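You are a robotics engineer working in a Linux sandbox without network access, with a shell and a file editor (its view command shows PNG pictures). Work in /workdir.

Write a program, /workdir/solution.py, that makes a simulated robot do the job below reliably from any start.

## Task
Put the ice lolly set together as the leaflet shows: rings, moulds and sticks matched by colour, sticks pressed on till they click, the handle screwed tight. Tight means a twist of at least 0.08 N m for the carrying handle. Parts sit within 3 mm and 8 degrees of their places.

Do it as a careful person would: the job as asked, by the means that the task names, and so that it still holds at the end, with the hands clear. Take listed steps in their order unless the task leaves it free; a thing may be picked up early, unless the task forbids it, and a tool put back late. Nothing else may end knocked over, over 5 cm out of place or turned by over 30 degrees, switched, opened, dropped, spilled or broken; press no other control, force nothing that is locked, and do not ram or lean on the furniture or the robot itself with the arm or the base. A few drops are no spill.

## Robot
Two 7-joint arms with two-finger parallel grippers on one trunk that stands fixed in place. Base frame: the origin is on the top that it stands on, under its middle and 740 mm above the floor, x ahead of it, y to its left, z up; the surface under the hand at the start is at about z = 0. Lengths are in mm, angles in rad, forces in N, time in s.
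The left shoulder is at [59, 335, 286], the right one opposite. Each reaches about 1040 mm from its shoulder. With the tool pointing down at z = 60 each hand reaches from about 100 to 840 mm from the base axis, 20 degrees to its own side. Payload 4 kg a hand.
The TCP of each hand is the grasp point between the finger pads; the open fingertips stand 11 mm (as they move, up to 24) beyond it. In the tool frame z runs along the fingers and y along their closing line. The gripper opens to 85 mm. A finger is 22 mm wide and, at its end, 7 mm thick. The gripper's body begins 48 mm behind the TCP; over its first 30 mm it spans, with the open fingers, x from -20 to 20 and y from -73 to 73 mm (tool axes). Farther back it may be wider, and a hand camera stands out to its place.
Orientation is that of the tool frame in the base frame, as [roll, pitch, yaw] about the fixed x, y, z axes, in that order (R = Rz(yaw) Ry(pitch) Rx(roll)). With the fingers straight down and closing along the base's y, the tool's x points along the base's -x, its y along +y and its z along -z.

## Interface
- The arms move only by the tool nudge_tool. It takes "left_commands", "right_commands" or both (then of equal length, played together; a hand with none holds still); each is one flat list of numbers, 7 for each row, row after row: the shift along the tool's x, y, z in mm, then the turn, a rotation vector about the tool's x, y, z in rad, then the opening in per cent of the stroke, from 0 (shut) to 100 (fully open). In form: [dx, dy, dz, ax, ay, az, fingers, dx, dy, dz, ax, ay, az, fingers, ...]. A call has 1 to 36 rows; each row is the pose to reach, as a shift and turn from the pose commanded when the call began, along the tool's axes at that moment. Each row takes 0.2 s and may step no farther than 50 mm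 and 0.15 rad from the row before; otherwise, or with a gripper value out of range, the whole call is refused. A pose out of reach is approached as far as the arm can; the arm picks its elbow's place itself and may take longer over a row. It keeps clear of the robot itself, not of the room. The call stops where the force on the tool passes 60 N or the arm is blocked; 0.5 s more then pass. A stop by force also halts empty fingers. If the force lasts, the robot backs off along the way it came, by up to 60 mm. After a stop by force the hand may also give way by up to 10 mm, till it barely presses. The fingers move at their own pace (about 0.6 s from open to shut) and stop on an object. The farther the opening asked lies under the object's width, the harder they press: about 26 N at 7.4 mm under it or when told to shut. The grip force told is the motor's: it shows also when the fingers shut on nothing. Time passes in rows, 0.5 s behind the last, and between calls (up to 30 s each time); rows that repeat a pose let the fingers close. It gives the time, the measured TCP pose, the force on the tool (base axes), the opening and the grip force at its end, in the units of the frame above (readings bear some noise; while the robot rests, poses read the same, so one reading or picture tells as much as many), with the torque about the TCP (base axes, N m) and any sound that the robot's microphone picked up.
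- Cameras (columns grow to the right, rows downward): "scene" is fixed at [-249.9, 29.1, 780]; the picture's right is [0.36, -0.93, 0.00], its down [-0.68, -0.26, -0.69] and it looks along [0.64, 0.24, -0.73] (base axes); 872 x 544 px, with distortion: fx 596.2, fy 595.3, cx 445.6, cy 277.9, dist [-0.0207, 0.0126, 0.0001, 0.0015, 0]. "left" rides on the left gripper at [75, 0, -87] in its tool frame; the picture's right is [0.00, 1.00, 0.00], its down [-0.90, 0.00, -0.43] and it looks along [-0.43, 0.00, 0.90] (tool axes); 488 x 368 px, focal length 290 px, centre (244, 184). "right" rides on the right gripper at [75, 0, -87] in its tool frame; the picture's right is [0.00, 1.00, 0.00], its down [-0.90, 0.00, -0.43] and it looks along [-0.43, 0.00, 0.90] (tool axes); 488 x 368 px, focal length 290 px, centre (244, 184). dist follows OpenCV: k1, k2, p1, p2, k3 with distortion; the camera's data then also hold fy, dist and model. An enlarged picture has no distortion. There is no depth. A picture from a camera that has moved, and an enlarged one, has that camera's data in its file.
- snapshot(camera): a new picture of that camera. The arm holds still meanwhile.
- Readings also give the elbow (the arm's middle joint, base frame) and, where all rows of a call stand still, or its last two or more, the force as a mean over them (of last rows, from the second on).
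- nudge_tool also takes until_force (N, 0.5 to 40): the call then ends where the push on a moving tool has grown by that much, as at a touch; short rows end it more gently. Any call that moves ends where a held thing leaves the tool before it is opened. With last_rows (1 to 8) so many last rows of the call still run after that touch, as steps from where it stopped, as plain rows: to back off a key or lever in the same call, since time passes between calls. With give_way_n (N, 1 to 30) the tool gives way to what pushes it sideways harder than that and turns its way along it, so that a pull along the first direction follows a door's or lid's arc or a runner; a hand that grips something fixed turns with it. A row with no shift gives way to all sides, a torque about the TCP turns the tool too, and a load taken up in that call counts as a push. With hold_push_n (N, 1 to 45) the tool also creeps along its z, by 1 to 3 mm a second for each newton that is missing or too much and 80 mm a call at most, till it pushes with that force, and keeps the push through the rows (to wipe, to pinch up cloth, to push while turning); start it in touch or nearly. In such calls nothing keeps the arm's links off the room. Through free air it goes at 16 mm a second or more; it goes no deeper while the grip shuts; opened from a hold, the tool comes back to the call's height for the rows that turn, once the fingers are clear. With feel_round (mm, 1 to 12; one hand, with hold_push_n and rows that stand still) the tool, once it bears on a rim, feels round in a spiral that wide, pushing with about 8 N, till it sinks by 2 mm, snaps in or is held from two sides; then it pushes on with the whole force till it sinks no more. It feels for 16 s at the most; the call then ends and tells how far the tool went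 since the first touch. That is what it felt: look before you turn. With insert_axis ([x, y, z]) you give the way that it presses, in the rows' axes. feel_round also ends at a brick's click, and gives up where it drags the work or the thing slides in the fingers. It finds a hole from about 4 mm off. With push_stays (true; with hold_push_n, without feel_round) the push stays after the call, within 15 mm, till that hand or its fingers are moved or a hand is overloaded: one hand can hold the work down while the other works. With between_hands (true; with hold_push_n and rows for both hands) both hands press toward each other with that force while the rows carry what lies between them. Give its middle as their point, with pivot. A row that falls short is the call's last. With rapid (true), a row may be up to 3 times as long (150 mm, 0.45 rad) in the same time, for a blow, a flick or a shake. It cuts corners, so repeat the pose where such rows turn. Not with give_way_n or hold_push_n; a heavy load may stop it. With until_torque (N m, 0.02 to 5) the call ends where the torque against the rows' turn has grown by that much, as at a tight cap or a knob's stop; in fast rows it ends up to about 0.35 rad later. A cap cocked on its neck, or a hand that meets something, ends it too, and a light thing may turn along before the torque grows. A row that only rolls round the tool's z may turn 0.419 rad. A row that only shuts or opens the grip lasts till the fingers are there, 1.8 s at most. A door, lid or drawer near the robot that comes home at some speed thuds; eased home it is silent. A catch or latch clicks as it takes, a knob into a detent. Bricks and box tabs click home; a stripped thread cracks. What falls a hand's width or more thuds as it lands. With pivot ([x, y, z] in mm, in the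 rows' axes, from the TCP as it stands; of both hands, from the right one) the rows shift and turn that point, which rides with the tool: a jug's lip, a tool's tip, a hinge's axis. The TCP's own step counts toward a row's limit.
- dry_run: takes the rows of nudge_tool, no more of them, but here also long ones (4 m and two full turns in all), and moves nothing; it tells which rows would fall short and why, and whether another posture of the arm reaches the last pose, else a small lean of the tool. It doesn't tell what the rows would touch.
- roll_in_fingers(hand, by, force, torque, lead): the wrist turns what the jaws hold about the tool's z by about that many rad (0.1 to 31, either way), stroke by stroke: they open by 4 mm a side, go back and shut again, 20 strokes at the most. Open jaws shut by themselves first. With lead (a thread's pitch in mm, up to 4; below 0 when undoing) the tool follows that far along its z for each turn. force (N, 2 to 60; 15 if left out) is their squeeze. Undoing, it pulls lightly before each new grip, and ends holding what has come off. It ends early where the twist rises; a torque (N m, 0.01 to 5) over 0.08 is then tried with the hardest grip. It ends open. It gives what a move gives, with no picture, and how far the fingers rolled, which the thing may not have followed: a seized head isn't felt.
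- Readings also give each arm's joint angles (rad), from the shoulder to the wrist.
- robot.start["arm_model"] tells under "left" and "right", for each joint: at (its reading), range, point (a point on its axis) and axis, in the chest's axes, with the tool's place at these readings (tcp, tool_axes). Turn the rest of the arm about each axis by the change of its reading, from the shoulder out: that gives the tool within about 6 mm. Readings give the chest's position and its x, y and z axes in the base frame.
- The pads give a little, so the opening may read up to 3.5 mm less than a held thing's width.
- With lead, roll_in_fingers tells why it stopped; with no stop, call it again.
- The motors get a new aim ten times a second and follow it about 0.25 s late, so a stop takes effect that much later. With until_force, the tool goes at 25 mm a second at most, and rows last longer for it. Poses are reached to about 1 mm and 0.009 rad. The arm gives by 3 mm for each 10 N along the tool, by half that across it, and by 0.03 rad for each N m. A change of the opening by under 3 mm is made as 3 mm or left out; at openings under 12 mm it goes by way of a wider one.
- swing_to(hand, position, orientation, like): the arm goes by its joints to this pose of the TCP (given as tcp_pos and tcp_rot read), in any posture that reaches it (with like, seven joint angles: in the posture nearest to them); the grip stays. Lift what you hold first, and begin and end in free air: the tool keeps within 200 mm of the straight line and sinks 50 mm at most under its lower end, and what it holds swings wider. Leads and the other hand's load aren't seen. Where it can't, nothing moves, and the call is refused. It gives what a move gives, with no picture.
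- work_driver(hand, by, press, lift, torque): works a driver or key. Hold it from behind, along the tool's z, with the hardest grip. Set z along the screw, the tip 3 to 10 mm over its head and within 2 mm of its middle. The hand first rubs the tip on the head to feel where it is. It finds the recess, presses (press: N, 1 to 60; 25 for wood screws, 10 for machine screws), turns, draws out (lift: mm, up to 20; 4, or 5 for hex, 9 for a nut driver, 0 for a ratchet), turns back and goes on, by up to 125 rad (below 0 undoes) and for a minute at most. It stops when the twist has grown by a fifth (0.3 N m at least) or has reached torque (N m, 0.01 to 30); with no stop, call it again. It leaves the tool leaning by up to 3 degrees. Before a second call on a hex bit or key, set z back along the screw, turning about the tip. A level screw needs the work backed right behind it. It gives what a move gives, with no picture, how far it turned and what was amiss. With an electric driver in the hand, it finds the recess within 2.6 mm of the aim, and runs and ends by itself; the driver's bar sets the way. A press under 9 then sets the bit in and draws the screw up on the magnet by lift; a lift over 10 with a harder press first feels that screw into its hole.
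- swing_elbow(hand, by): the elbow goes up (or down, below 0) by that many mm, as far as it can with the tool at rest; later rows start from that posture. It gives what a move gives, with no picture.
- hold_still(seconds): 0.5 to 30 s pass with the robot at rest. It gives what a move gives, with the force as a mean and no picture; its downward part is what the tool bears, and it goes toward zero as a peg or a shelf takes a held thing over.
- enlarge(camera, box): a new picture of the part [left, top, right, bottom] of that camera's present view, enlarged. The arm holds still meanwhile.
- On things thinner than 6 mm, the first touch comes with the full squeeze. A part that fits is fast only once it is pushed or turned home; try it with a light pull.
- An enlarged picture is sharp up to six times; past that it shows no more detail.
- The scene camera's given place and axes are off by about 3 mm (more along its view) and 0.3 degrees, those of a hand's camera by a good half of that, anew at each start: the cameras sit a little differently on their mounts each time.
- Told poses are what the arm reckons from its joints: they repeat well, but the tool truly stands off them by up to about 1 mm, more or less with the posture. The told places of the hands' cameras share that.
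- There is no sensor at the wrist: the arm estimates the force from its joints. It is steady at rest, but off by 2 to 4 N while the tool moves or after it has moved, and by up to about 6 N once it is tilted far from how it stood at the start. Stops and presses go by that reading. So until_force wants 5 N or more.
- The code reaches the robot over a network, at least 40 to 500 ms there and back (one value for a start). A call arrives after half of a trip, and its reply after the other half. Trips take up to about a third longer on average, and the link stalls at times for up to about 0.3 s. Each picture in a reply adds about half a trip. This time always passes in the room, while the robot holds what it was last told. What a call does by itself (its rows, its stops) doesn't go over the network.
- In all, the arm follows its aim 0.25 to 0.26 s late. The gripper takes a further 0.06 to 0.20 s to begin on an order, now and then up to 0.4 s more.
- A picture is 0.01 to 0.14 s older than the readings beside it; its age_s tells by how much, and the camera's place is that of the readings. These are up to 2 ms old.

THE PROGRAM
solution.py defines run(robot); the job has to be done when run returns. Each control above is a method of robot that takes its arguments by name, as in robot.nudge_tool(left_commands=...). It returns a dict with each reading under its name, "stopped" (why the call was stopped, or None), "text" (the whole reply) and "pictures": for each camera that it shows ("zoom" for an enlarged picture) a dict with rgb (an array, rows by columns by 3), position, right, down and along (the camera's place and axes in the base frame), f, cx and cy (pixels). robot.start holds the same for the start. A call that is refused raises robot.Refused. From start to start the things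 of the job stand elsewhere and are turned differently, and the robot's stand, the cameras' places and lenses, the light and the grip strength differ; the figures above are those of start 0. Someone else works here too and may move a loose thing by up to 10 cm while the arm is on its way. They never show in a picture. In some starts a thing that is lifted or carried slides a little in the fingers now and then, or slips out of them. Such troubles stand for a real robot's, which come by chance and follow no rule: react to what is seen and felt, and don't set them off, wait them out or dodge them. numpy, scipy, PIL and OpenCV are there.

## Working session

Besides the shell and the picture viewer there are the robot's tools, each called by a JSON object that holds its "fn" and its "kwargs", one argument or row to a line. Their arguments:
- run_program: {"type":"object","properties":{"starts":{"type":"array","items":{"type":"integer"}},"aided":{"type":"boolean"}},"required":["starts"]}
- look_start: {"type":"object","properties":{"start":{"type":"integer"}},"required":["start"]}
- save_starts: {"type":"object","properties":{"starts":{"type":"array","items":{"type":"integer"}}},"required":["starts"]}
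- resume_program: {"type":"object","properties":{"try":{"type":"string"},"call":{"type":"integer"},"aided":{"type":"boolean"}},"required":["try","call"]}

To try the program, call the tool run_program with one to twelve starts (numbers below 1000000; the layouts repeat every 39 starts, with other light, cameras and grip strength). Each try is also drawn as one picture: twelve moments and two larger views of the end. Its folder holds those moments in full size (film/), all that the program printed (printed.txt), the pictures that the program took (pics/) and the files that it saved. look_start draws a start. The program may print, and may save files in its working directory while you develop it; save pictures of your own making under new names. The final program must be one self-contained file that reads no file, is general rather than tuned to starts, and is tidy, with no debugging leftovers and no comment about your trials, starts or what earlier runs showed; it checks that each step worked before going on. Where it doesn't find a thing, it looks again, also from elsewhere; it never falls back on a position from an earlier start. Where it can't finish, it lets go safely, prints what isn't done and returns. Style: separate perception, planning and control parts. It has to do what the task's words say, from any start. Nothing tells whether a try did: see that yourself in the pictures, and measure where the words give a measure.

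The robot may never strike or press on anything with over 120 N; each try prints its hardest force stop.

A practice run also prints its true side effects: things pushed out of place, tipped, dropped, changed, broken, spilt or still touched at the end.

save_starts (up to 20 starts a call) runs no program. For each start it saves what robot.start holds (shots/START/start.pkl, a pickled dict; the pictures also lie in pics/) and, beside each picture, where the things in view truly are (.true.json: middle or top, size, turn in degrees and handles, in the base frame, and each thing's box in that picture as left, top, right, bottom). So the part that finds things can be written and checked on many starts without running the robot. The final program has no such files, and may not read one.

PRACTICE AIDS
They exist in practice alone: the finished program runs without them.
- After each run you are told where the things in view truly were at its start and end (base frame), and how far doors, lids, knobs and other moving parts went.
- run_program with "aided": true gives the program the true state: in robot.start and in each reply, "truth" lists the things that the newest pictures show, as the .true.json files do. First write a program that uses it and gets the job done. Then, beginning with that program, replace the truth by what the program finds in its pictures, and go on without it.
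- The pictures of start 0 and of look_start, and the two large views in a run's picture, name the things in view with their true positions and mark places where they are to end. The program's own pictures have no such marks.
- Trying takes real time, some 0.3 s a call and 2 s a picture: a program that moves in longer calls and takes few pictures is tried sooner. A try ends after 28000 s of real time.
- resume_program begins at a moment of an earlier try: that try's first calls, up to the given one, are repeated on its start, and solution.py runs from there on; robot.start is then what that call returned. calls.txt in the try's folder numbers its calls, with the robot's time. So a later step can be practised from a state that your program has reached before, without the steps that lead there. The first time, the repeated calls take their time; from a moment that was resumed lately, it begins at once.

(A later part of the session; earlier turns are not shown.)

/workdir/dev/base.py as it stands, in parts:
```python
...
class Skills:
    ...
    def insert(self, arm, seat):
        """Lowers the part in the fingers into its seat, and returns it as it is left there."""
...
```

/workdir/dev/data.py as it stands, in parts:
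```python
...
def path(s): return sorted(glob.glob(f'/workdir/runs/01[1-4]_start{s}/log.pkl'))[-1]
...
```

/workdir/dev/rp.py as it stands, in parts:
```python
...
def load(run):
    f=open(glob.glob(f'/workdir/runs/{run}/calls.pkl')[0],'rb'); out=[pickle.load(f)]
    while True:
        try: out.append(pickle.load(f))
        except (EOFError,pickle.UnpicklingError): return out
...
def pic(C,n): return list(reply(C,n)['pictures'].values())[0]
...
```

```bash
cd /workdir && ls runs | tail -20; ls sets; for f in ed.py sm.sh lg.sh hist.py rp.py dump.py sets.py t20.py t22.py t23.py slides.py; do echo "=== $f"; cat dev/$f; done
```

```text
016_start11
017_start11
017_start12
017_start2
017_start5
018_start2
019_start2
020_start2
021_start11
021_start30
021_start5
021_start9
022_start39
022_start43
022_start45
022_start51
022_start55
022_start61
022_start74
022_start75
017_start11.pkl
017_start12.pkl
017_start2.pkl
017_start5.pkl
=== ed.py
def sub(path, old, new):
    s=open(path).read(); assert s.count(old)==1,(path,old,s.count(old)); open(path,'w').write(s.replace(old,new))
=== sm.sh
#!/bin/bash
# summary of troubles
for r in "$@"; do echo "== $r"; grep -E '^(SURVEY|Trouble|END|Not|The set|[A-Za-z]*Error)' runs/$r/log.txt | sed -e "s/'[a-z ]* 0.00',* *//g" -e 's/ [0-9]*MB//' | dev/lg.sh 130; done
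=== lg.sh
#!/bin/bash
sed -E -e 's/stopped in row ([0-9]*) \((left|right) hand\): the force on the tool changed.{0,200}$/TOUCH \1/' -e "s/\{'until_force': ([0-9]*).0\}/uf\1/" -e 's/, /,/g' | cut -c1-${1:-150}
=== hist.py
"""hist.py RUN NAME [NAME..]: when things truly moved"""
import sys; sys.path.insert(0,'dev')
import rp,numpy as np
C=rp.load(sys.argv[1]); lo=int(sys.argv[2]); hi=int(sys.argv[3]); last={}
for n,c in enumerate(C):
    if n and not isinstance(c[2],str):
        for t in c[2].get('truth') or []:
            if any(k in t['name'] for k in sys.argv[4:]):
                v=np.array([*t['centre'],t['yaw']])
                if t['name'] not in last or np.abs(v-last[t['name']])[:3].max()>1.5 or ('handle' not in t['name'] and abs(v[3]-last[t['name']][3])>1.5):
                    if lo<=n<=hi: print(n,c[0][:5],round(c[2].get('t',0)),t['name'],v,t.get('size'))
                    last[t['name']]=v
=== rp.py
import pickle,cv2,numpy as np,glob
def load(run):
    f=open(glob.glob(f'/workdir/runs/{run}/calls.pkl')[0],'rb'); out=[pickle.load(f)]
    while True:
        try: out.append(pickle.load(f))
        except (EOFError,pickle.UnpicklingError): return out
def reply(C,n):
    r=dict(C[n][2]); r['pictures']={k:{**v,'rgb':cv2.imdecode(v['rgb'],1)} for k,v in r['pictures'].items()}; return r
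def pic(C,n): return list(reply(C,n)['pictures'].values())[0]
def mont(C,ns,out='/workdir/v/a.png',w=4,scale=1):
    ims=[cv2.resize(pic(C,n)['rgb'][...,::-1].copy(),None,fx=scale,fy=scale,interpolation=cv2.INTER_CUBIC) for n in ns]
    for n,i in zip(ns,ims): cv2.putText(i,str(n),(5,20),0,0.7,(0,255,255),2)
    while len(ims)%w: ims.append(ims[0]*0)
    cv2.imwrite(out,np.vstack([np.hstack(ims[i:i+w]) for i in range(0,len(ims),w)]))
class Done(Exception): pass
class Replay:
    class Refused(Exception): pass
    def __init__(s,C,stop=None): s.C=C; s.start=C[0]; s.n=0; s.stop=stop or len(C)-1
    def __getattr__(s,name):
        def call(**kw):
            s.n+=1
            if s.n>s.stop: raise Done
            assert s.C[s.n][0]==name,(s.n,name,s.C[s.n][0])
            if isinstance(s.C[s.n][2],str): raise s.Refused(s.C[s.n][2])
            return reply(s.C,s.n)
        return call
=== dump.py
# replays a run with its own program and dumps the inputs of the close-up fits
import sys,os,pickle,tempfile,numpy as np
sys.path.insert(0,'/workdir/dev'); import rp
run=sys.argv[1]; C=rp.load(run)
src=open(f'/workdir/runs/{run}/solution.py').read().split('# ---- development hooks')[0]
import types; M=types.ModuleType('M'); sys.modules['M']=M; exec(compile(src,'s','exec'),M.__dict__)
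import cv2; cv2.setNumThreads(1)
R=rp.Replay(C); out=[]
def th(t): return (t.kind,t.colour,t.pose.pos,t.pose.rot)
def scene(): 
    s=J.scene; return dict(fixtures=[th(f) for f in s.fixtures.values()],parts=[th(p) for p in s.parts])
look=M.Skills.look
def look2(s,arm):
    v=look(s,arm); v.rec=dict(run=run,n=R.n,hand=arm.hand,tool=(arm.pose.pos,arm.pose.rot),width=arm.width,wood=v.eye.wood,mount=(v.eye.mount.pos,v.eye.mount.rot),pic=C[R.n][2]['pictures'][arm.hand],truth=C[R.n][2].get('truth'),held=arm.held and th(arm.held)); return v
M.Skills.look=look2
ch=M.check_held
def ch2(h,v,tool,ar):
    e=dict(what='held',thing=th(h),views=[v.rec],scene=scene(),caller=sys._getframe(2).f_code.co_name); r=ch(h,v,tool,ar); e['result']=r and th(r); out.append(e); return r
M.check_held=ch2
cp=M.Scene.check_part
def cp2(s,p,vs):
    e=dict(what='part',thing=th(p),views=[v.rec for v in vs],scene=scene(),caller=sys._getframe(1).f_code.co_name); r=cp(s,p,vs); e['result']=r and th(r); out.append(e); return r
M.Scene.check_part=cp2
cs=M.Scene.check_stand
def cs2(s,vs):
    e=dict(what='stand',thing=th(s.stand),views=[v.rec for v in vs],scene=scene(),caller=sys._getframe(1).f_code.co_name); r=cs(s,vs); e['result']=r and th(s.stand); out.append(e); return r
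M.Scene.check_stand=cs2
M.print=lambda *a,**k:None
J=M.Job(R)
try: J.work()
except (rp.Done,AssertionError) as e: print(run,'ended',R.n,len(C),repr(e))
pickle.dump(out,open(f'/workdir/sets/{run}.pkl','wb')); print(run,len(out))
=== sets.py
import pickle,cv2,numpy as np,base as B
from base import *
cv2.setNumThreads(1); np.set_printoptions(suppress=True,linewidth=200)
N={'stand':'lolly stand','mould':'lolly mould','stick':'lolly stick','handle':'carrying handle'}
def thing(t): return Thing(t[0],t[1],Pose(t[2],t[3]))
def entries(runs,what): return [e for r in runs for e in pickle.load(open(f'/workdir/sets/{r}.pkl','rb')) if e['what']==what]
def view(rec):
    eye=Eye(); eye.wood=rec['wood']; eye.mount=Pose(*rec['mount'])
    return View({**rec['pic'],'rgb':cv2.imdecode(rec['pic']['rgb'],1)},eye,Pose(*rec['tool']),rec['width'])
def scene(e):
    s=Scene([Turned(axial_pose((59,y,0)),COLUMN,None) for y in (335,-335)]); s.surroundings=[TABLE]
    s.fixtures={f[0]:thing(f) for f in e['scene']['fixtures']}; s.parts=[thing(p) for p in e['scene']['parts']]; return s
def true_held(e):
    rec=e['views'][0]; tool=Pose(*rec['tool']); h=thing(e['thing'])
    T=[t for t in rec['truth'] or [] if t['name']==N[h.kind] and norm(t['centre']-tool.pos)<85]
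    if not T: return None
    t=min(T,key=lambda t:norm(t['centre']-h.carried(tool).middle)); c=tool.local(np.array(t['centre'],float))
    a=np.radians(np.arange(0,360,0.25)); ax=np.stack([np.sin(a),0*a,np.cos(a)],-1)
    grip=np.array([0,0,10.])-c
    miss=norm(np.cross(ax,grip))
    cost=np.abs(np.degrees(np.arccos(np.clip((ax@tool.rot.T)[:,2],-1,1)))-t.get('tilt',0))+0.3*np.maximum(miss-12,0)+0.02*np.degrees(np.arccos(np.clip(ax@h.axis,-1,1)))
    k=ax[cost.argmin()]; return h.placed(axial_pose(c-h.length/2*k,k))
def draw(v,things,cols=((0,255,255),(255,0,255),(255,255,0)),scale=1.5,label=''):
    im=cv2.resize(v.rgb[...,::-1].astype(np.uint8),None,fx=scale,fy=scale,interpolation=cv2.INTER_CUBIC)
    for t,c in zip(things,cols):
        for s in (t.solids if t else []):
            if s.tint:
                for p in (v.project(s.outline(v.camera.pos)[0])+0.5)*scale:
                    if np.abs(p).max()<5000: cv2.circle(im,tuple(int(x) for x in p),1,c,-1)
    cv2.putText(im,label,(5,20),0,0.6,(0,255,255),2); return im
def save(ims,w=3,out='/workdir/v/a.png'):
    while len(ims)%w: ims.append(ims[0]*0)
    cv2.imwrite(out,np.vstack([np.hstack(ims[i:i+w]) for i in range(0,len(ims),w)]))
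=== t20.py
import sys; sys.path.insert(0,'dev')
from sets import *
for e in entries(sys.argv[1:],'held'):
    T=true_held(e); rec=e['views'][0]
    if T is None: continue
    v=view(rec); tool=Pose(*rec['tool']); sc=scene(e); h=thing(e['thing']); r=e['result'] and thing(e['result'])
    f,=fit([T.carried(tool)],[v],sc.solids(),reaches=(5,3,1.5),spread=IN_THE_FINGERS,axes=tool.rot); fl=f.carried(tool.inverse())
    sl=np.degrees(np.arctan2(T.axis[0],-T.axis[2]))
    if r is None or r.offset_from(T)>3.5 or h.offset_from(T)>6:
        print(rec['run'][4:],rec['n'],h.kind,e['caller'][:6],f'slant {sl:.0f} prior {h.offset_from(T):.1f} result {r.offset_from(T) if r else -1:.1f} fromtruth {fl.offset_from(T):.1f} sup {f.support:.2f}',(fl.middle-T.middle).round(1))
=== t22.py
import sys; sys.path.insert(0,'dev')
from sets import *
R=['017_start11','017_start12','017_start2','017_start5']
data=[]
for e in entries(R,'held'):
    T=true_held(e); rec=e['views'][0]
    if T is None or e['caller']!='take': continue
    data.append((T,view(rec),Pose(*rec['tool']),scene(e).solids(),thing(e['thing'])))
def rep(name,E):
    E=np.array(E); print(name,'foot lateral rms %.2f p90 %.2f max %.1f | axial rms %.2f'%(np.sqrt((E[:,0]**2).mean()),np.percentile(E[:,0],90),E[:,0].max(),np.sqrt((E[:,1]**2).mean())))
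def err(f,T):
    d=f.pose.pos-T.pose.pos; a=d@T.axis; return norm(d-a*T.axis),a
print(len(data)); rep('prior',[err(h,T) for T,v,t,s,h in data])
for sw in (0.01,0.1,0.3):
  B.SWELL=sw
  for sp in ([3,0.8,2,0.015,0.06,0.02],[1,0.8,1,0.015,0.02,0.02],[0.3,0.8,0.3,0.015,0.006,0.02],[0.15,0.8,0.15,0.015,0.003,0.02]):
    rep(f'{sw} {sp}',[err(fit([h.carried(t)],[v],s,reaches=(4,2.5,1.5),spread=np.array(sp),axes=t.rot)[0].carried(t.inverse()),T) for T,v,t,s,h in data])
=== t23.py
import sys; sys.path.insert(0,'dev')
from sets import *
import collections
rng=np.random.default_rng(0); res=collections.defaultdict(list)
for e in entries(sys.argv[1:],'held'):
    T=true_held(e); rec=e['views'][0]
    if T is None or e['caller']=='survey': continue
    if rec['run']=='017_start5' and rec['n']>110 and rng.random()<0.8: continue
    v=view(rec); tool=Pose(*rec['tool']); so=scene(e).solids(); down=unit(tool.rot[2]*(-1,0,-1)); g=np.array([0,0,12.])
    T0=fit([T.carried(tool)],[v],so,(4,2.5,1.5),IN_THE_FINGERS,tool.rot)[0].carried(tool.inverse())
    p=rng.choice([-1,1])*rng.uniform(0.15,0.4)
    for name,ch in (('none',Pose(rng.normal(0,0.7,3),turn(Y,rng.normal(0,0.015)))),('slide',ORIGIN.shifted(-rng.uniform(6,13)*down)),('pivot',Pose(g-turn(Y,p)@g,turn(Y,p)))):
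        r=check_held(T.carried(ch),v,tool,so); d=r.pose.pos-T.pose.pos; a=d@T.axis; lat=norm(d-a*T.axis)
        sl=np.degrees(np.arctan2(T.axis[0],-T.axis[2]))
        res[name,T.kind,'endon' if 10<sl<70 else 'side'].append((lat,abs(a)))
        if name=='none' and lat>3.5: print('FALSE',rec['run'],rec['n'],T.kind,round(sl),round(lat,1))
for k in sorted(res):
    E=np.array(res[k]); print(*k,len(E),'lat med %.1f >3:%d >6:%d | ax med %.1f >4:%d'%(np.median(E[:,0]),(E[:,0]>3).sum(),(E[:,0]>6).sum(),np.median(E[:,1]),(E[:,1]>4).sum()))
=== slides.py
import sys; sys.path.insert(0,'dev')
import rp,numpy as np
from scipy.spatial.transform import Rotation as R
for run in sys.argv[1:]:
    C=rp.load(run); prev={}; dur=0
    for n in range(1,len(C)):
        name,kw,r=C[n]
        if isinstance(r,str) or 'left_tcp_rot' not in r or name=='snapshot': continue
        for h in('left','right'):
            p=np.array(r[h+'_tcp_pos']); rot=R.from_euler('xyz',r[h+'_tcp_rot']).as_matrix()
            if r[h+'_grasp_force']<10 or r[h+'_grip_width']<4: prev.pop(h,None); continue
            T=[t for t in r.get('truth') or [] if t['name'] in('lolly mould','lolly stick','carrying handle')]
            if not T: continue
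            t=min(T,key=lambda t:np.linalg.norm(t['centre']-p))
            if np.linalg.norm(t['centre']-p)>80: continue
            loc=(t['centre']-p)@rot
            if h in prev:
                dur+=r['t']-prev[h][1]
                if np.linalg.norm(loc-prev[h][0])>3: print(run[4:],n,name[:5],t['name'][-6:],'tilt',t.get('tilt'),'loc',loc.round(),'d',(loc-prev[h][0]).round(),'world',(rot@(loc-prev[h][0])).round(),'dt',round(r['t']-prev[h][1],1),'stop' if r['stopped'] else '',[k for k in kw if 'until' in k])
            prev[h]=(loc,r['t'])
    print(run,'held for',round(dur))
```

```bash
cd /workdir && export OMP_NUM_THREADS=1 OPENBLAS_NUM_THREADS=1; ls runs/022_start61; (for r in 022_start61 022_start75 022_start51 022_start55 021_start30 021_start5; do python3 dev/dump.py $r; done > /tmp/d1.txt 2>&1 &) ; (for r in 022_start39 022_start74 022_start45 022_start43 021_start9 021_start11; do python3 dev/dump.py $r; done > /tmp/d2.txt 2>&1 &); dev/sm.sh 022_start61 022_start39 022_start74
```

```text
calls.pkl
calls.txt
film
film.png
log.txt
pics
printed.txt
solution.py
== 022_start61
SURVEY 70s (28s) True 13 seated 0 ['blue mould 0.73','blue mould 0.74']
Trouble: the handle slipped out of the fingers
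SURVEY 710s (19s) True 13 seated 12 []
Trouble: no clear way for the arm
Trouble: no clear way for the arm
Trouble: the handle slipped out of the fingers
SURVEY 868s (22s) True 13 seated 12 ['handle 0.48']
SURVEY 962s (23s) True 13 seated 12 ['handle 0.74']
SURVEY 1061s (28s) True 13 seated 12 ['handle 0.59']
Trouble: the handle has slid in the fingers
Trouble: the handle doesn't go into its place
SURVEY 1306s (21s) True 12 seated 10 ['red stick 0.33']
Trouble: the handle slipped out of the fingers
SURVEY 1415s (28s) True 13 seated 10 ['red stick 0.56']
SURVEY 1517s (23s) True 12 seated 10 []
SURVEY 1617s (30s) True 12 seated 10 []
SURVEY 1716s (23s) True 12 seated 10 []
Trouble: the stand has moved
Trouble: the handle has slid in the fingers
Trouble: the handle isn't where it was put
SURVEY 1945s (39s) True 12 seated 9 ['green stick 0.72','handle 0.66','red stick 0.36','red mould 0.32']
SURVEY 2048s (39s) True 11 seated 9 ['green stick 0.72','green mould 0.46','handle 0.40']
SURVEY 2150s (37s) True 12 seated 9 ['green stick 0.72','green mould 0.70','handle 0.52','red mould 0.35']
SURVEY 2256s (45s) True 13 seated 9 ['green mould 0.67','red mould 0.53','handle 0.36','red stick 0.34']
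SystemError: dev abort
END 2305s cpu 519s
== 022_start39
SURVEY 72s (25s) True 13 seated 0 []
Trouble: the fingers didn't close well on the green stick
SURVEY 645s (20s) True 13 seated 10 []
Trouble: the handle has slid in the fingers
Trouble: the handle has slid in the fingers
Trouble: the handle doesn't go into its place
SURVEY 1089s (22s) True 12 seated 12 []
The set is put together.
END 1391s cpu 180s
== 022_start74
SURVEY 70s (25s) True 13 seated 0 []
Trouble: the red stick lies differently
Trouble: the fingers didn't close well on the red stick
SURVEY 553s (21s) True 13 seated 9 []
Trouble: the red stick isn't where it was put
SURVEY 786s (19s) True 13 seated 10 []
The set is put together.
END 1311s cpu 200s
```

View /workdir/start0/pics/000_scene.png

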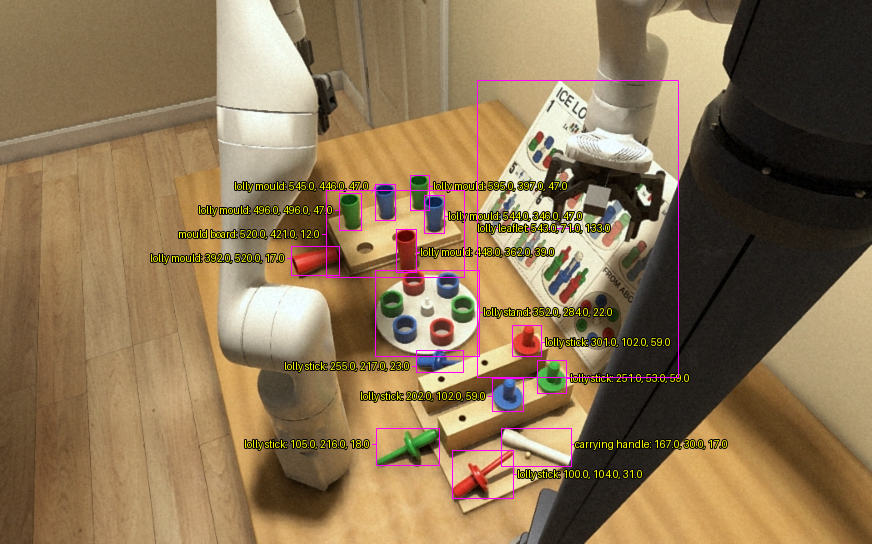

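```bash
cd /workdir && grep -n '' runs/022_start61/log.txt | sed -n '/PLAN.*handle/,$p' | grep -v ' swing ' | dev/lg.sh 150 | head -120
```

```text
363:PLAN 619s (2s) handle [138.  64.  17.] tilt90 left slant-105 w14 open34 -> [460. 320.  13.] cost 0.5+0.3
364:   #328 622s nudge l [256.1,494.8,200.4] F [0.5,-0.6,0.6] Mz 0.38 w 34.9
368:  part handle (0.0s) sup 0.88 moved [-0.4  2.1 -0.3] err [-0.8  0.6  0.1]
369:   #334 633s nudge l [138.2,59.0,75.8] F [-0.6,2.1,2.0] Mz 0.26 w 34.9 uf12
370:  part handle (0.1s) sup 0.91 moved [-1.   0.   0.5] err [-1.8  0.7  0.5]
371:   #337 636s nudge l [127.6,65.8,32.7] F [-2.4,1.2,1.7] Mz 0.13 w 34.9 uf12
372:   #338 637s nudge l [128.0,65.5,32.7] F [-2.1,1.1,1.5] Mz 0.17 w 16.0
373:   #339 640s nudge l [144.4,64.9,85.3] F [-1.1,1.3,1.5] Mz 0.14 w 16.0 uf
374:   #340 642s nudge l [160.0,65.3,138.1] F [-2.1,2.5,0.1] Mz 0.12 w 16.0
375:  held (0.4s) sup 0.79 foot [75.4 -0.4 -3.6] moved [ 0.2 -1.4  0.7] axis [-0.965  0.006  0.261] err [-1.7  0.5 -0.7]
376: onward (0s) handle [138.  64.  17.] tilt90 left slant105 w14 open34 -> [460. 320.  13.] cost 0.0+0.3
378:Trouble: the handle slipped out of the fingers
396:  shows ('stick',1) True 0.95
397:  shows ('mould',1) True 0.95
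398:  shows ('stick',2) True 0.96
399:  shows ('mould',2) True 0.96
400:  shows ('stick',0) True 0.94
401:  shows ('mould',0) True 0.94
402:  shows ('stick',3) True 0.95
403:  shows ('mould',3) True 0.95
404:  shows ('stick',5) True 0.95
405:  shows ('mould',5) True 0.95
406:  shows ('stick',4) True 0.95
407:  shows ('mould',4) True 0.95
408:  shows ('stick',1) True 0.95
409:  shows ('stick',2) True 0.96
410:  shows ('stick',0) True 0.94
411:  shows ('stick',5) True 0.95
412:  shows ('stick',3) True 0.95
413:  shows ('stick',4) True 0.95
414:SURVEY 710s (19s) True 13 seated 12 ['green mould 0.00','blue mould 0.00','red mould 0.00','red mould 0.00','blue mould 0.00','green mould 0.00','
415:PLAN 710s (1s) handle [286. -84.  14.] tilt87 left slant-45 w31 open51 -> ('handle',0) cost 4.5+0.6
417:   #376 738s nudge l [205.1,493.2,438.0] F [0.8,1.4,1.3] Mz 0.16 w 51.7
418:Trouble: no clear way for the arm
419:PLAN 738s (1s) handle [286. -84.  14.] tilt87 left slant-45 w14 open26 -> ('handle',0) cost 6.1+1.4
420:   #377 746s nudge l [205.1,493.2,437.9] F [1.0,1.4,1.4] Mz 0.17 w 25.7
427:  part handle (0.0s) sup 0.94 moved [-0.5  1.2  1. ] err [-0.9  0.6  1.7]
428:   #386 771s nudge l [233.2,-101.9,63.4] F [-1.7,0.7,0.5] Mz -0.01 w 25.7 uf12
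429:  part handle (0.0s) sup 0.96 moved [ 0.4  0.1 -0.4] err [-0.5  0.8  1.4]
430:   #389 774s nudge l [261.9,-94.2,29.7] F [-3.4,0.3,0.5] Mz 0.22 w 25.7 uf12
431:   #390 775s nudge l [261.8,-94.2,29.7] F [-3.1,0.2,0.7] Mz 0.23 w 15.6
432:   #391 778s nudge l [261.6,-93.6,85.3] F [-1.0,0.0,-2.2] Mz 0.02 w 15.6 uf
433:   #392 779s nudge l [261.8,-94.1,140.3] F [-1.6,-1.0,-0.4] Mz 0.19 w 15.6
434:  held (0.0s) sup 0.89 foot [56.2 -0.2 75.8] moved [-0.4 -0.2  0.2] axis [-0.708 -0.002 -0.706] err [-0.6  0.8  0.8]
435: onward (0s) handle [286. -84.  14.] tilt87 left slant45 w14 open26 -> ('handle',0) cost 0.0+1.6
436:Trouble: no clear way for the arm
437: onward (0s) handle [286. -84.  14.] tilt87 left slant45 w14 open26 -> ('handle',0) cost 0.0+1.6
441:   #397 REFUSED swing_to it found no way there; nothing moved
444:Trouble: the handle slipped out of the fingers
462:  shows ('stick',1) True 0.93
463:  shows ('mould',1) True 0.93
464:  shows ('stick',2) True 0.96
465:  shows ('mould',2) True 0.96
466:  shows ('stick',0) True 0.93
467:  shows ('mould',0) True 0.93
468:  shows ('stick',3) True 0.96
469:  shows ('mould',3) True 0.96
470:  shows ('stick',5) True 0.95
471:  shows ('mould',5) True 0.95
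472:  shows ('stick',4) True 0.95
473:  shows ('mould',4) True 0.95
474:  shows ('stick',1) True 0.93
475:  shows ('stick',2) True 0.96
476:  shows ('stick',0) True 0.93
477:  shows ('stick',5) True 0.95
478:  shows ('stick',3) True 0.96
479:  shows ('stick',4) True 0.95
480:SURVEY 868s (22s) True 13 seated 12 ['green mould 0.00','blue mould 0.00','red mould 0.00','red mould 0.00','blue mould 0.00','green mould 0.00','
481:PLAN 868s (0s) None
500:  shows ('stick',1) True 0.94
501:  shows ('mould',1) True 0.94
502:  shows ('stick',2) True 0.95
503:  shows ('mould',2) True 0.95
504:  shows ('stick',0) True 0.93
505:  shows ('mould',0) True 0.93
506:  shows ('stick',3) True 0.97
507:  shows ('mould',3) True 0.97
508:  shows ('stick',5) True 0.96
509:  shows ('mould',5) True 0.96
510:  shows ('stick',4) True 0.95
511:  shows ('mould',4) True 0.95
512:  shows ('stick',1) True 0.94
513:  shows ('stick',2) True 0.95
514:  shows ('stick',0) True 0.93
515:  shows ('stick',5) True 0.96
516:  shows ('stick',3) True 0.97
517:  shows ('stick',4) True 0.95
518:SURVEY 962s (23s) True 13 seated 12 ['green mould 0.00','blue mould 0.00','red mould 0.00','red mould 0.00','blue mould 0.00','green mould 0.00','
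519:PLAN 962s (0s) None
537:  shows ('stick',1) True 0.93
538:  shows ('mould',1) True 0.93
539:  shows ('stick',2) True 0.95
540:  shows ('mould',2) True 0.95
541:  shows ('stick',0) True 0.91
542:  shows ('mould',0) True 0.91
543:  shows ('stick',3) True 0.96
544:  shows ('mould',3) True 0.96
545:  shows ('stick',5) True 0.94
546:  shows ('mould',5) True 0.94
547:  shows ('stick',4) True 0.93
548:  shows ('mould',4) True 0.93
549:  shows ('stick',1) True 0.93
550:  shows ('stick',2) True 0.95
551:  shows ('stick',0) True 0.91
552:  shows ('stick',5) True 0.94
553:  shows ('stick',3) True 0.96
554:  shows ('stick',4) True 0.93
555:SURVEY 1061s (28s) True 13 seated 12 ['green mould 0.00','blue mould 0.00','red mould 0.00','red mould 0.00','blue mould 0.00','green mould 0.00',
556:PLAN 1061s (1s) handle [801. 274.  24.] tilt90 left slant-60 w31 open43 -> ('handle',0) cost 3.2+1.0
558:   #498 1098s nudge l [205.6,493.5,437.5] F [0.5,1.4,1.1] Mz 0.23 w 43.5
563:  part handle (0.0s) sup 0.76 moved [ 1.5  5.4 -0.3] err [-8.1  4.2 10.9]
564:   #505 1113s nudge l [794.7,371.7,68.8] F [1.3,-0.7,-1.0] Mz 0.47 w 43.5 uf12
565:  part handle (0.1s) sup 0.75 moved [-0.1 -2.3 -0.6] err [-8.2  1.9 10.3]
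566:   #508 1116s nudge l [812.3,340.6,35.3] F [0.4,0.3,1.2] Mz 0.28 w 43.5 uf12
567:   #509 1117s nudge l [812.1,340.4,35.2] F [0.8,-0.7,0.2] Mz 0.35 w 31.6
568:   #510 1120s nudge l [812.1,375.2,77.6] F [0.1,-1.3,-1.6] Mz 0.47 w 31.6 uf
569:   #511 1121s nudge l [811.9,409.6,120.0] F [-0.1,-1.3,-4.3] Mz 0.44 w 31.6
570:  held (0.5s) sup 0.93 foot [94.9  0.  94.5] moved [-8.6 -0.7 15.7] axis [-0.829  0.    -0.56 ] err [-0.  -0.1  0.2]
571: onward (0s) handle [801. 274.  24.] tilt90 left slant56 w31 open43 -> ('handle',0) cost 0.0+1.1
574:   #515 REFUSED swing_to it found no way there; nothing moved
```

```bash
cd /workdir && python3 dev/slides.py 022_start61 022_start51 022_start55 022_start39 021_start30 022_start75 022_start74 2>&1 | cut -c1-170 | head -70
```

```text
start61 150 nudge  mould tilt 1 loc [17.  1. 42.] d [ 2. -1.  5.] world [-0. -1. -5.] dt 2.8  ['until_force']
start61 252 nudge  stick tilt 0 loc [ 9.  1. 43.] d [-2.  0. -6.] world [-0. -0.  6.] dt 5.8 stop ['until_force']
start61 590 swing handle tilt 27 loc [ 2.  6. 79.] d [-39.   5.  26.] world [-37. -19. -23.] dt 4.6  []
start61 796 nudge handle tilt 7 loc [47. -0. 39.] d [ 2.  0. -5.] world [ 3. -4.  1.] dt 2.9 stop ['until_force']
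022_start61 held for 561
start51 47 nudge  mould tilt 0 loc [-3. -1. 52.] d [0. 0. 6.] world [ 0. -0. -6.] dt 2.9  ['until_force']
022_start51 held for 548
start55 68 nudge  mould tilt 0 loc [ 1. -0. 31.] d [-0. -1. -4.] world [-1.  0.  4.] dt 1.3  []
start55 356 swing  stick tilt 63 loc [22. -0. 31.] d [-4.  0. -2.] world [-4. -1.  1.] dt 2.3  []
start55 407 nudge  stick tilt 1 loc [31. -1. 30.] d [-6. -1. -2.] world [-1.  0.  6.] dt 5.3  ['until_force']
start55 415 nudge  stick tilt 3 loc [29. -1. 33.] d [-1. -1.  3.] world [ 1. -3. -0.] dt 4.9 stop ['until_force']
022_start55 held for 605
022_start39 held for 703
021_start30 held for 562
start75 250 nudge  stick tilt 4 loc [-29.   0.  31.] d [ 6.  0. -1.] world [-0. -0.  6.] dt 5.4 stop ['until_force']
start75 314 nudge  stick tilt 2 loc [-33.  -1.  28.] d [ 3. -0. -3.] world [0. 2. 4.] dt 5.4  ['until_force']
022_start75 held for 361
start74 321 swing  stick tilt 1 loc [-32.   0.  30.] d [ 3.  1. -1.] world [-1.  0.  3.] dt 1.1  []
start74 428 nudge  stick tilt 123 loc [-17.  -0.  43.] d [7. 0. 7.] world [-8.  1. -7.] dt 2.8  ['until_force']
start74 453 swing  stick tilt 109 loc [34. -0. 33.] d [-3.  0.  1.] world [-2.  1. -3.] dt 3.0  []
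022_start74 held for 514
```

```bash
cd /workdir && dev/sm.sh 022_start51 022_start55 021_start30 022_start45 022_start75; sed -n '376,380p;437,445p' runs/022_start61/log.txt | dev/lg.sh 170; sed -n '571,660p' runs/022_start61/log.txt | grep -v shows | dev/lg.sh 150
```

```text
== 022_start51
SURVEY 76s (30s) True 13 seated 0 ['blue mould 0.73','blue mould 0.71']
Trouble: the red mould slipped out of the fingers
SURVEY 275s (21s) True 13 seated 2 []
Trouble: the red stick slipped out of the fingers
SURVEY 1029s (28s) True 13 seated 11 []
Trouble: the handle slipped out of the fingers
SURVEY 1222s (20s) True 13 seated 12 []
The set is put together.
END 1545s cpu 183s
== 022_start55
SURVEY 74s (26s) True 13 seated 0 []
Trouble: the blue mould has slid in the fingers
Trouble: the green stick has slid in the fingers
Trouble: the blue stick has slid in the fingers
The set is put together.
END 1192s cpu 139s
== 021_start30
SURVEY 89s (23s) True 13 seated 0 []
Trouble: the blue stick slipped out of the fingers
SURVEY 945s (18s) True 13 seated 11 []
The set is put together.
END 1356s cpu 130s
== 022_start45
SURVEY 86s (27s) True 13 seated 0 []
Trouble: the green stick isn't where it was
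SURVEY 760s (19s) True 13 seated 11 []
SURVEY 994s (20s) True 13 seated 12 []
SURVEY 1108s (25s) True 13 seated 12 []
SURVEY 1225s (23s) True 13 seated 12 []
SURVEY 1342s (25s) True 13 seated 12 []
SURVEY 1455s (26s) True 13 seated 12 []
SURVEY 1571s (31s) True 13 seated 12 []
SURVEY 1686s (22s) True 13 seated 12 []
SURVEY 1800s (26s) True 13 seated 12 []
SURVEY 1919s (21s) True 13 seated 12 []
Not done: a handle is not in its place
END 1949s cpu 351s
== 022_start75
SURVEY 72s (31s) True 13 seated 0 ['red stick 0.75','blue stick 0.66','red stick 0.68']
Trouble: the blue stick isn't where it was
SURVEY 730s (18s) True 13 seated 11 ['blue stick 0.74']
SURVEY 823s (21s) True 13 seated 11 []
Trouble: the handle has slid in the fingers
Trouble: the handle has slid in the fingers
Trouble: the handle isn't where it was put
SURVEY 1076s (27s) True 13 seated 12 ['handle 0.33']
Trouble: the handle isn't where it was
SURVEY 1185s (24s) True 13 seated 12 ['handle 0.58']
Trouble: the handle isn't where it was
SURVEY 1303s (29s) True 13 seated 12 ['handle 0.38']
Trouble: the handle isn't where it was
SURVEY 1417s (31s) True 13 seated 12 ['handle 0.58']
Trouble: the handle isn't where it was
SURVEY 1527s (24s) True 13 seated 12 ['handle 0.34']
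SURVEY 1624s (27s) True 12 seated 12 []
SURVEY 1726s (25s) True 12 seated 12 []
SURVEY 1817s (23s) True 12 seated 12 []
SURVEY 1914s (23s) True 12 seated 12 []
SURVEY 2008s (23s) True 13 seated 12 ['handle 0.38']
Trouble: the handle isn't where it was
SURVEY 2116s (23s) True 12 seated 12 []
SURVEY 2212s (30s) True 12 seated 12 []
SystemError: dev abort
END 2301s cpu 526s
 onward (0s) handle [138.  64.  17.] tilt90 left slant105 w14 open34 -> [460. 320.  13.] cost 0.0+0.3
   #342 644s swing l [199.9,23.7,200.4] F [0.2,0.8,-0.6] Mz 0.3 w 0.0 heard: thud stopped (left hand): the held thing left the tool; the commanded pose is now the measure
Trouble: the handle slipped out of the fingers
   #343 647s swing l [355.6,231.7,286.6] F [-0.4,0.3,0.2] Mz 0.26 w 0.0
   #344 650s swing l [281.4,481.8,380.1] F [-1.0,1.0,-0.1] Mz -0.01 w 0.0
 onward (0s) handle [286. -84.  14.] tilt87 left slant45 w14 open26 -> ('handle',0) cost 0.0+1.6
   #394 794s swing l [301.5,165.6,138.1] F [-3.4,-1.0,3.8] Mz -0.07 w 15.6
   #395 798s swing l [608.0,373.9,432.9] F [-4.8,-1.1,0.5] Mz -0.48 w 15.6
   #396 801s swing l [768.9,408.8,426.6] F [-4.4,1.3,-1.1] Mz -0.47 w 15.6
   #397 REFUSED swing_to it found no way there; nothing moved
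   #398 803s swing l [786.6,412.3,375.0] F [-2.5,-1.6,0.0] Mz 0.28 w 15.6
   #399 805s swing l [765.0,417.4,343.6] F [-3.4,0.8,-1.9] Mz 0.21 w 0.0 heard: thud stopped (left hand): the held thing left the tool; the commanded pose is now the meas
Trouble: the handle slipped out of the fingers
   #400 808s swing l [587.1,435.3,364.9] F [0.6,-3.2,-0.7] Mz 0.48 w 0.0 heard: thud
 onward (0s) handle [801. 274.  24.] tilt90 left slant56 w31 open43 -> ('handle',0) cost 0.0+1.1
   #513 1125s swing l [823.1,440.9,141.5] F [-1.0,-1.1,-4.4] Mz 0.54 w 31.6
   #514 1128s swing l [719.1,473.3,166.5] F [-0.7,-0.1,-1.2] Mz 0.27 w 31.6
   #515 REFUSED swing_to it found no way there; nothing moved
   #516 1130s swing l [699.4,497.0,254.3] F [-2.6,-0.1,-1.7] Mz -0.02 w 31.6
   #517 1133s swing l [540.0,486.0,287.4] F [-3.7,1.2,2.1] Mz -0.27 w 31.6
   #518 1135s swing l [310.9,404.4,321.1] F [-3.0,0.6,1.8] Mz -0.13 w 31.6
   #519 1136s swing l [311.0,404.8,271.5] F [-2.9,1.3,4.4] Mz -0.16 w 31.6
  held (0.6s) sup 0.51 foot [86.4  0.8 85.3] moved [-8.5  0.8 -9.1] axis [-0.836 -0.003 -0.549] err [-0.3 -2.9 10.1]
   #521 1138s nudge l [311.2,404.8,271.7] F [-3.0,1.3,4.2] Mz -0.18 w 31.6
Trouble: the handle has slid in the fingers
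 onward (0s) handle [801. 274.  24.] tilt90 left slant57 w31 open43 -> ('handle',0) cost 0.0+1.0
   #522 1139s swing l [305.1,404.0,258.7] F [-2.9,1.4,2.4] Mz -0.11 w 31.6
  held (0.8s) sup 0.5 foot [86.8  0.8 85.5] moved [0.4 0.  0.1] axis [-0.836 -0.005 -0.549] err [-1.  -2.3 10.2]
  stand True [301.1 429.   -0.2] -46.7 sup 0.91 err [-2.9 -0.  -0.2]
   #524 1144s nudge l [304.6,406.1,181.6] F [-5.0,3.2,2.3] Mz -0.25 w 31.6 uf12
  held (0.6s) sup 0.48 foot [87.7  1.1 85.2] moved [ 0.9  0.3 -0.3] axis [-0.84  -0.005 -0.543] err [-0.9 -2.8  9.4]
  stand True [302.1 430.2  -1.4] -45.3 sup 0.93 err [-1.9  1.2 -1.4]
   #526 1146s nudge l [305.2,405.7,180.5] F [-4.7,3.0,2.5] Mz -0.25 w 31.6
   #527 1148s nudge l [305.1,405.8,173.9] F [-4.3,2.8,3.8] Mz -0.38 w 31.6 {'until_force': 7} TOUCH 8
   #528 1150s nudge l [305.5,405.9,178.5] F [-4.4,2.4,2.1] Mz -0.3 w 31.6
   #529 1151s nudge l [305.2,406.0,258.7] F [-4.5,1.8,1.7] Mz -0.34 w 31.6
  held (0.7s) sup 0.52 foot [87.8  0.3 85.5] moved [ 0.  -0.8  0.3] axis [-0.838 -0.001 -0.545] err [-0.9 -2.1  9.6]
  stand True [301.3 430.2  -1.3] -46.5 sup 0.88 err [-2.7  1.2 -1.3]
   #531 1156s nudge l [304.7,406.9,181.0] F [-5.4,2.1,3.4] Mz -0.62 w 31.6 uf12
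  held (0.7s) sup 0.51 foot [88.1  0.7 85.7] moved [0.4 0.5 0.2] axis [-0.839 -0.005 -0.545] err [-0.6 -2.2  8.5]
  stand True [302.1 430.6  -1.6] -45.3 sup 0.94 err [-1.9  1.6 -1.6]
   #533 1158s nudge l [305.6,406.8,181.1] F [-5.3,2.7,3.1] Mz -0.6 w 31.6
   #534 1160s nudge l [305.6,406.8,173.8] F [-5.1,1.4,3.5] Mz -0.55 w 31.6 {'until_force': 7} TOUCH 8
   #535 1161s nudge l [305.6,407.0,178.7] F [-5.1,2.5,0.6] Mz -0.57 w 31.6
   #536 1162s nudge l [306.7,406.8,178.3] F [-5.1,1.8,0.9] Mz -0.52 w 31.6
   #537 1164s nudge l [306.9,406.5,173.7] F [-4.4,1.5,3.1] Mz -0.53 w 31.6 {'until_force': 7} TOUCH 7
   #538 1165s nudge l [306.4,406.8,178.4] F [-3.9,1.7,0.7] Mz -0.44 w 31.6
   #539 1166s nudge l [305.9,408.4,178.5] F [-4.2,1.1,0.7] Mz -0.44 w 31.6
   #540 1168s nudge l [306.3,408.2,173.8] F [-3.6,1.1,1.6] Mz -0.34 w 31.6 {'until_force': 7} TOUCH 6
   #541 1168s nudge l [306.2,408.2,178.3] F [-4.3,0.8,0.6] Mz -0.35 w 31.6
   #542 1169s nudge l [305.2,408.3,179.1] F [-4.7,0.3,1.4] Mz -0.43 w 31.6
   #543 1171s nudge l [304.7,407.8,173.6] F [-5.7,0.9,2.8] Mz -0.49 w 31.6 {'until_force': 7} TOUCH 7
   #544 1172s nudge l [304.4,407.7,178.3] F [-4.9,0.1,1.5] Mz -0.44 w 31.6
   #545 1173s nudge l [304.1,406.2,178.5] F [-5.1,0.4,2.2] Mz -0.47 w 31.6
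   #546 1175s nudge l [304.0,406.8,173.6] F [-5.1,-0.7,2.9] Mz -0.36 w 31.6 {'until_force': 7} TOUCH 7
   #547 1176s nudge l [303.9,406.8,178.8] F [-5.5,-1.1,1.7] Mz -0.43 w 31.6
   #548 1177s nudge l [304.5,405.4,178.7] F [-5.5,-0.8,2.3] Mz -0.47 w 31.6
   #549 1180s nudge l [305.6,405.2,164.7] F [-2.8,0.3,5.0] Mz -0.53 w 31.6 {'until_force': 7} TOUCH 13
   #550 1181s nudge l [304.7,405.4,170.0] F [-5.4,0.1,2.3] Mz -0.49 w 31.6
   #551 1182s nudge l [305.5,405.0,169.6] F [-6.3,-0.3,2.1] Mz -0.51 w 31.6
   #552 1184s nudge l [305.4,404.3,164.9] F [-6.5,-1.6,2.8] Mz -0.45 w 31.6 {'until_force': 7} TOUCH 6
   #553 1185s nudge l [306.1,405.3,169.9] F [-4.1,0.3,0.6] Mz -0.47 w 31.6
   #554 1186s nudge l [305.9,405.3,259.4] F [-3.6,1.5,-0.6] Mz -0.02 w 31.6
  held (0.7s) sup 0.51 foot [88.8  1.3 85.5] moved [ 0.6  0.6 -0.2] axis [-0.841 -0.005 -0.541] err [-1.5  0.5  8.3]
  stand True [302.5 429.5  -1.7] -46.1 sup 0.88 err [-1.5  2.5 -1.7]
   #556 1191s nudge l [306.0,406.3,180.2] F [-2.8,1.2,2.6] Mz -0.26 w 31.6 uf12
  held (0.8s) sup 0.48 foot [89.   1.3 85.5] moved [0.2 0.  0.1] axis [-0.841 -0.004 -0.541] err [-1.   0.6  8. ]
  stand True [302.7 429.7  -1.7] -45.5 sup 0.93 err [-1.3  2.7 -1.7]
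   #558 1193s nudge l [310.0,405.6,181.1] F [-4.0,1.1,1.8] Mz -0.35 w 31.6
   #559 1196s nudge l [309.6,405.9,173.5] F [-3.6,1.6,2.9] Mz -0.24 w 31.6 {'until_force': 7} TOUCH 9
   #560 1197s nudge l [309.4,405.8,179.0] F [-3.5,2.3,1.7] Mz -0.23 w 31.6
   #561 1198s nudge l [308.5,406.9,178.8] F [-3.0,1.9,2.3] Mz -0.14 w 31.6
   #562 1200s nudge l [308.7,407.5,173.2] F [-1.8,1.9,3.5] Mz 0.08 w 31.6 {'until_force': 7} TOUCH 7
   #563 1201s nudge l [308.6,407.3,178.7] F [-2.7,1.6,1.9] Mz -0.05 w 31.6
   #564 1202s nudge l [307.7,408.7,178.4] F [-2.8,0.7,1.8] Mz -0.13 w 31.6
   #565 1203s nudge l [308.0,408.7,173.1] F [-3.9,1.3,3.5] Mz -0.2 w 31.6 {'until_force': 7} TOUCH 7
   #566 1204s nudge l [307.6,407.6,178.8] F [-3.4,0.4,1.6] Mz -0.16 w 31.6
   #567 1205s nudge l [306.1,407.8,178.6] F [-3.6,0.3,1.7] Mz -0.19 w 31.6
   #568 1208s nudge l [306.8,406.6,165.3] F [-4.4,-1.3,2.9] Mz -0.49 w 31.6 {'until_force': 7} TOUCH 12
   #569 1209s nudge l [306.4,408.7,170.9] F [-4.8,0.2,2.2] Mz -0.34 w 31.6
   #570 1210s nudge l [304.7,407.5,171.6] F [-2.8,1.1,1.3] Mz -0.25 w 31.6
   #571 1212s nudge l [305.6,405.9,164.1] F [-3.5,0.7,3.5] Mz -0.47 w 31.6 {'until_force': 7} TOUCH 8
   #572 1213s nudge l [304.3,406.9,169.4] F [-3.4,2.0,2.5] Mz -0.33 w 31.6
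   #573 1214s nudge l [304.0,406.0,170.1] F [-3.1,2.4,2.6] Mz -0.38 w 31.6
   #574 1216s nudge l [304.0,406.3,164.2] F [-3.6,4.1,3.5] Mz -0.45 w 31.6 {'until_force': 7} TOUCH 7
   #575 1217s nudge l [304.5,405.9,170.5] F [-4.9,1.2,1.6] Mz -0.31 w 31.6
   #576 1218s nudge l [305.2,404.3,170.1] F [-5.4,2.1,1.5] Mz -0.36 w 31.6
   #577 1220s nudge l [304.8,404.6,164.3] F [-5.7,3.9,3.9] Mz -0.49 w 31.6 {'until_force': 7} TOUCH 7
   #578 1221s nudge l [305.0,404.4,169.7] F [-5.3,1.3,2.9] Mz -0.54 w 31.6
   #579 1222s nudge l [305.9,402.8,169.8] F [-6.3,2.7,3.2] Mz -0.49 w 31.6
   #580 1224s nudge l [305.8,403.8,164.4] F [-7.7,0.7,5.1] Mz -0.32 w 31.6 {'until_force': 7} TOUCH 7
   #581 1225s nudge l [306.6,402.5,170.1] F [-4.5,1.1,2.2] Mz -0.33 w 31.6
   #582 1225s nudge l [308.1,402.6,169.7] F [-5.3,0.8,2.3] Mz -0.39 w 31.6
   #583 1227s nudge l [307.7,401.5,164.4] F [-5.1,0.0,3.3] Mz -0.35 w 31.6 {'until_force': 7} TOUCH 7
   #584 1228s nudge l [309.0,403.4,170.1] F [-3.5,2.2,1.4] Mz -0.38 w 31.6
   #585 1229s nudge l [309.7,404.0,169.6] F [-4.7,1.9,1.3] Mz -0.32 w 31.6
   #586 1231s nudge l [309.5,402.9,164.8] F [-5.8,0.2,2.6] Mz -0.28 w 31.6 {'until_force': 7} TOUCH 7
   #587 1232s nudge l [310.7,404.6,169.4] F [-3.7,2.1,-5.3] Mz -0.32 w 31.6
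   #588 1234s nudge l [309.8,403.8,258.6] F [-2.8,0.0,-2.6] Mz -0.14 w 31.6
   #589 1235s nudge l [310.0,403.9,258.4] F [-2.7,0.0,-2.5] Mz -0.12 w 31.6
Trouble: the handle doesn't go into its place
   #590 1239s swing l [289.9,428.1,311.0] F [-1.5,0.3,-3.6] Mz 0.17 w 31.6
   #591 1244s swing l [294.9,460.1,430.6] F [0.3,0.2,0.0] Mz 0.33 w 31.6 heard: thud,thud
  held (0.7s) sup 0.25 foot [89.5  2.3 85.8] moved [0.5 1.  0.2] axis [-0.843 -0.006 -0.538] err [-31.9  17.   30.4]
```

```bash
cd /workdir && cat /tmp/d1.txt /tmp/d2.txt; ls sets; grep -n 'held' runs/022_start75/log.txt | tail -8 | dev/lg.sh; grep -n '' runs/022_start75/log.txt | sed -n '/PLAN.*handle/,$p' | grep -v -E ' swing |shows' | dev/lg.sh 150 | head -40
```

```text
017_start11.pkl
017_start12.pkl
017_start2.pkl
017_start5.pkl
473:  held (0.0s) sup 0.88 foot [-76.9   0.4  41.6] moved [-0.1  1.5  0.3] axis [ 0.964  0.002 -0.266] err [1.5 0.7 0.8]
494:  held (0.0s) sup 0.93 foot [ 83.5   0.  101.4] moved [-0.1  0.2  0.5] axis [-0.702 -0.004 -0.712] err [ 1.1  0.8 -0.1]
509:  held (0.0s) sup 0.89 foot [ 83.5   1.5 101.3] moved [ 0.1  1.4 -0.1] axis [-0.704 -0.002 -0.711] err [ 0.7 -0.6  1.6]
512:  held (0.0s) sup 0.85 foot [ 83.9   1.5 100.9] moved [ 0.4  0.1 -0.4] axis [-0.709 -0.003 -0.706] err [ 1. -1.  1.]
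518:  held (0.6s) sup 0.53 foot [91.6  1.4 70.8] moved [  7.7  -0.1 -30.1] axis [-0.845 -0.002 -0.535] err [ 6.9 10.2 15.6]
523:  held (0.8s) sup 0.5 foot [82.6  2.4 74.7] moved [-9.   1.   3.9] axis [-0.811 -0.016 -0.584] err [ 3.6 11.4 18.4]
528:  held (0.8s) sup 0.49 foot [82.4  2.9 70.7] moved [-0.2  0.5 -4. ] axis [-0.836 -0.021 -0.548] err [ 4.5  9.6 20.8]
531:  held (1.0s) sup 0.45 foot [82.6  3.4 70.2] moved [ 0.2  0.4 -0.4] axis [-0.839 -0.024 -0.544] err [ 5.2 10.  20.6]
457:PLAN 879s (2s) handle [112.  51.  22.] tilt87 right slant75 w14 open34 -> [ 100. -160.   13.] cost 2.9+1.5
458:   #413 882s nudge r [302.6,231.9,217.0] F [-0.7,-0.9,-0.9] Mz -0.14 w 34.8
461:  part handle (0.0s) sup 0.86 moved [ 0.5  0.  -0.1] err [ 1.5 -0.5  0.4]
462:   #418 890s nudge r [130.5,31.5,84.8] F [-0.7,-2.9,-0.5] Mz 0.12 w 34.8 uf12
463:  part handle (0.1s) sup 0.84 moved [ 0.6 -0.2  0.3] err [ 2.  -0.7  0.7]
464:   #421 893s nudge r [127.0,40.4,42.1] F [-1.0,-1.5,-0.8] Mz 0.19 w 34.8 uf12
465:   #422 894s nudge r [127.1,40.4,42.2] F [-0.7,-1.6,-0.4] Mz 0.19 w 16.0
466:   #423 897s nudge r [137.6,29.8,94.9] F [-0.9,-1.6,-2.6] Mz -0.11 w 16.0 uf
467:   #424 898s nudge r [148.9,18.2,147.6] F [-1.3,-1.7,-2.7] Mz -0.09 w 16.0
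468:  held (0.0s) sup 0.89 foot [-76.9  -1.   41.3] moved [-0.1 -1.4  0.4] axis [ 0.965  0.001 -0.263] err [2.2 0.1 0.2]
469: onward (0s) handle [112.  51.  22.] tilt87 right slant75 w14 open34 -> [ 100. -160.   13.] cost 0.0+1.2
473:  held (0.0s) sup 0.88 foot [-76.9   0.4  41.6] moved [-0.1  1.5  0.3] axis [ 0.964  0.002 -0.266] err [1.5 0.7 0.8]
474:   #430 910s nudge r [108.6,-143.8,58.3] F [-1.2,0.2,-0.9] Mz 0.11 w 16.0 uf12
475:   #431 916s nudge r [108.8,-143.6,33.9] F [-1.1,1.0,0.1] Mz 0.13 w 16.0 {'until_force': 5} TOUCH 27
476:   #432 917s nudge r [108.8,-143.6,33.8] F [-1.1,1.0,-0.1] Mz 0.12 w 33.5
477:   #433 919s nudge r [106.5,-106.7,138.1] F [-1.4,-1.0,-2.4] Mz -0.04 w 33.5
478:  part handle (0.0s) sup 0.95 moved [-4.1  1.8  0.3] err [ 1.9 -0.2  0.7]
479:PLAN 919s (1s) handle [  96. -158.   14.] tilt87 left slant-45 w31 open51 -> ('handle',0) cost 0.8+0.6
481:   #436 924s nudge l [205.6,493.2,437.7] F [1.6,-1.3,1.9] Mz -0.12 w 51.5
487:  part handle (0.0s) sup 0.95 moved [-0.5  0.9 -0.3] err [1.4 0.7 0.4]
488:   #444 942s nudge l [160.2,-90.4,61.8] F [1.0,0.9,1.6] Mz 0.16 w 51.2 uf12
489:  part handle (0.1s) sup 0.97 moved [0.1 0.2 0.4] err [1.5 0.9 0.8]
490:   #447 945s nudge l [138.9,-110.7,29.0] F [1.1,-0.5,0.7] Mz -0.06 w 51.2 uf12
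491:   #448 946s nudge l [139.0,-110.5,28.9] F [1.0,-0.5,0.9] Mz -0.06 w 32.0
492:   #449 949s nudge l [138.9,-110.7,84.6] F [0.5,-0.1,-0.2] Mz -0.18 w 32.0 uf
493:   #450 950s nudge l [138.9,-110.5,139.5] F [0.6,-1.0,0.2] Mz -0.22 w 32.0
494:  held (0.0s) sup 0.93 foot [ 83.5   0.  101.4] moved [-0.1  0.2  0.5] axis [-0.702 -0.004 -0.712] err [ 1.1  0.8 -0.1]
495: onward (0s) handle [  96. -158.   14.] tilt87 left slant45 w31 open51 -> ('handle',0) cost 0.0+0.8
497:   #453 REFUSED swing_to it found no way there; nothing moved
501:   #457 REFUSED swing_to it found no way there; nothing moved
509:  held (0.0s) sup 0.89 foot [ 83.5   1.5 101.3] moved [ 0.1  1.4 -0.1] axis [-0.704 -0.002 -0.711] err [ 0.7 -0.6  1.6]
510:  stand True [361.9 220.5  -1.2] 50.4 sup 0.93 err [-0.1 -1.5 -1.2]
511:   #466 979s nudge l [366.6,231.3,191.9] F [-0.2,1.2,0.0] Mz 0.08 w 32.0 uf12
512:  held (0.0s) sup 0.85 foot [ 83.9   1.5 100.9] moved [ 0.4  0.1 -0.4] axis [-0.709 -0.003 -0.706] err [ 1. -1.  1.]
513:  stand True [362.2 220.6  -0.3] 50.4 sup 0.92 err [ 0.2 -1.4 -0.3]
514:   #468 980s nudge l [368.0,231.9,192.8] F [0.3,1.5,-0.5] Mz 0.01 w 32.0
515:   #469 984s nudge l [368.0,231.6,175.9] F [1.6,0.2,-0.2] Mz -0.04 w 32.0 {'until_force': 7} TOUCH 15
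516:   #470 985s nudge l [368.0,232.0,181.2] F [0.4,0.8,-1.7] Mz -0.17 w 32.0
517:   #471 986s nudge l [367.9,231.7,270.1] F [0.1,1.9,-1.5] Mz 0.09 w 32.0
518:  held (0.6s) sup 0.53 foot [91.6  1.4 70.8] moved [  7.7  -0.1 -30.1] axis [-0.845 -0.002 -0.535] err [ 6.9 10.2 15.6]
```

```bash
cd /workdir && python3 - <<'E'
import sys; sys.path.insert(0,'dev')
import rp,cv2,numpy as np
ims=[]
for run,ns in (('022_start75',[451,465,467,472]),('022_start61',[512,520,523,525])):
    C=rp.load(run)
    for n in ns:
        while C[n][0]!='snapshot': n+=1
        im=rp.pic(C,n)['rgb'][...,::-1].copy(); cv2.putText(im,f'{run[9:]} {n}',(5,20),0,0.7,(0,255,255),2); ims.append(im)
cv2.imwrite('v/a.png',np.vstack([np.hstack(ims[:4]),np.hstack(ims[4:])]))
E
```

```text
(no output)
```

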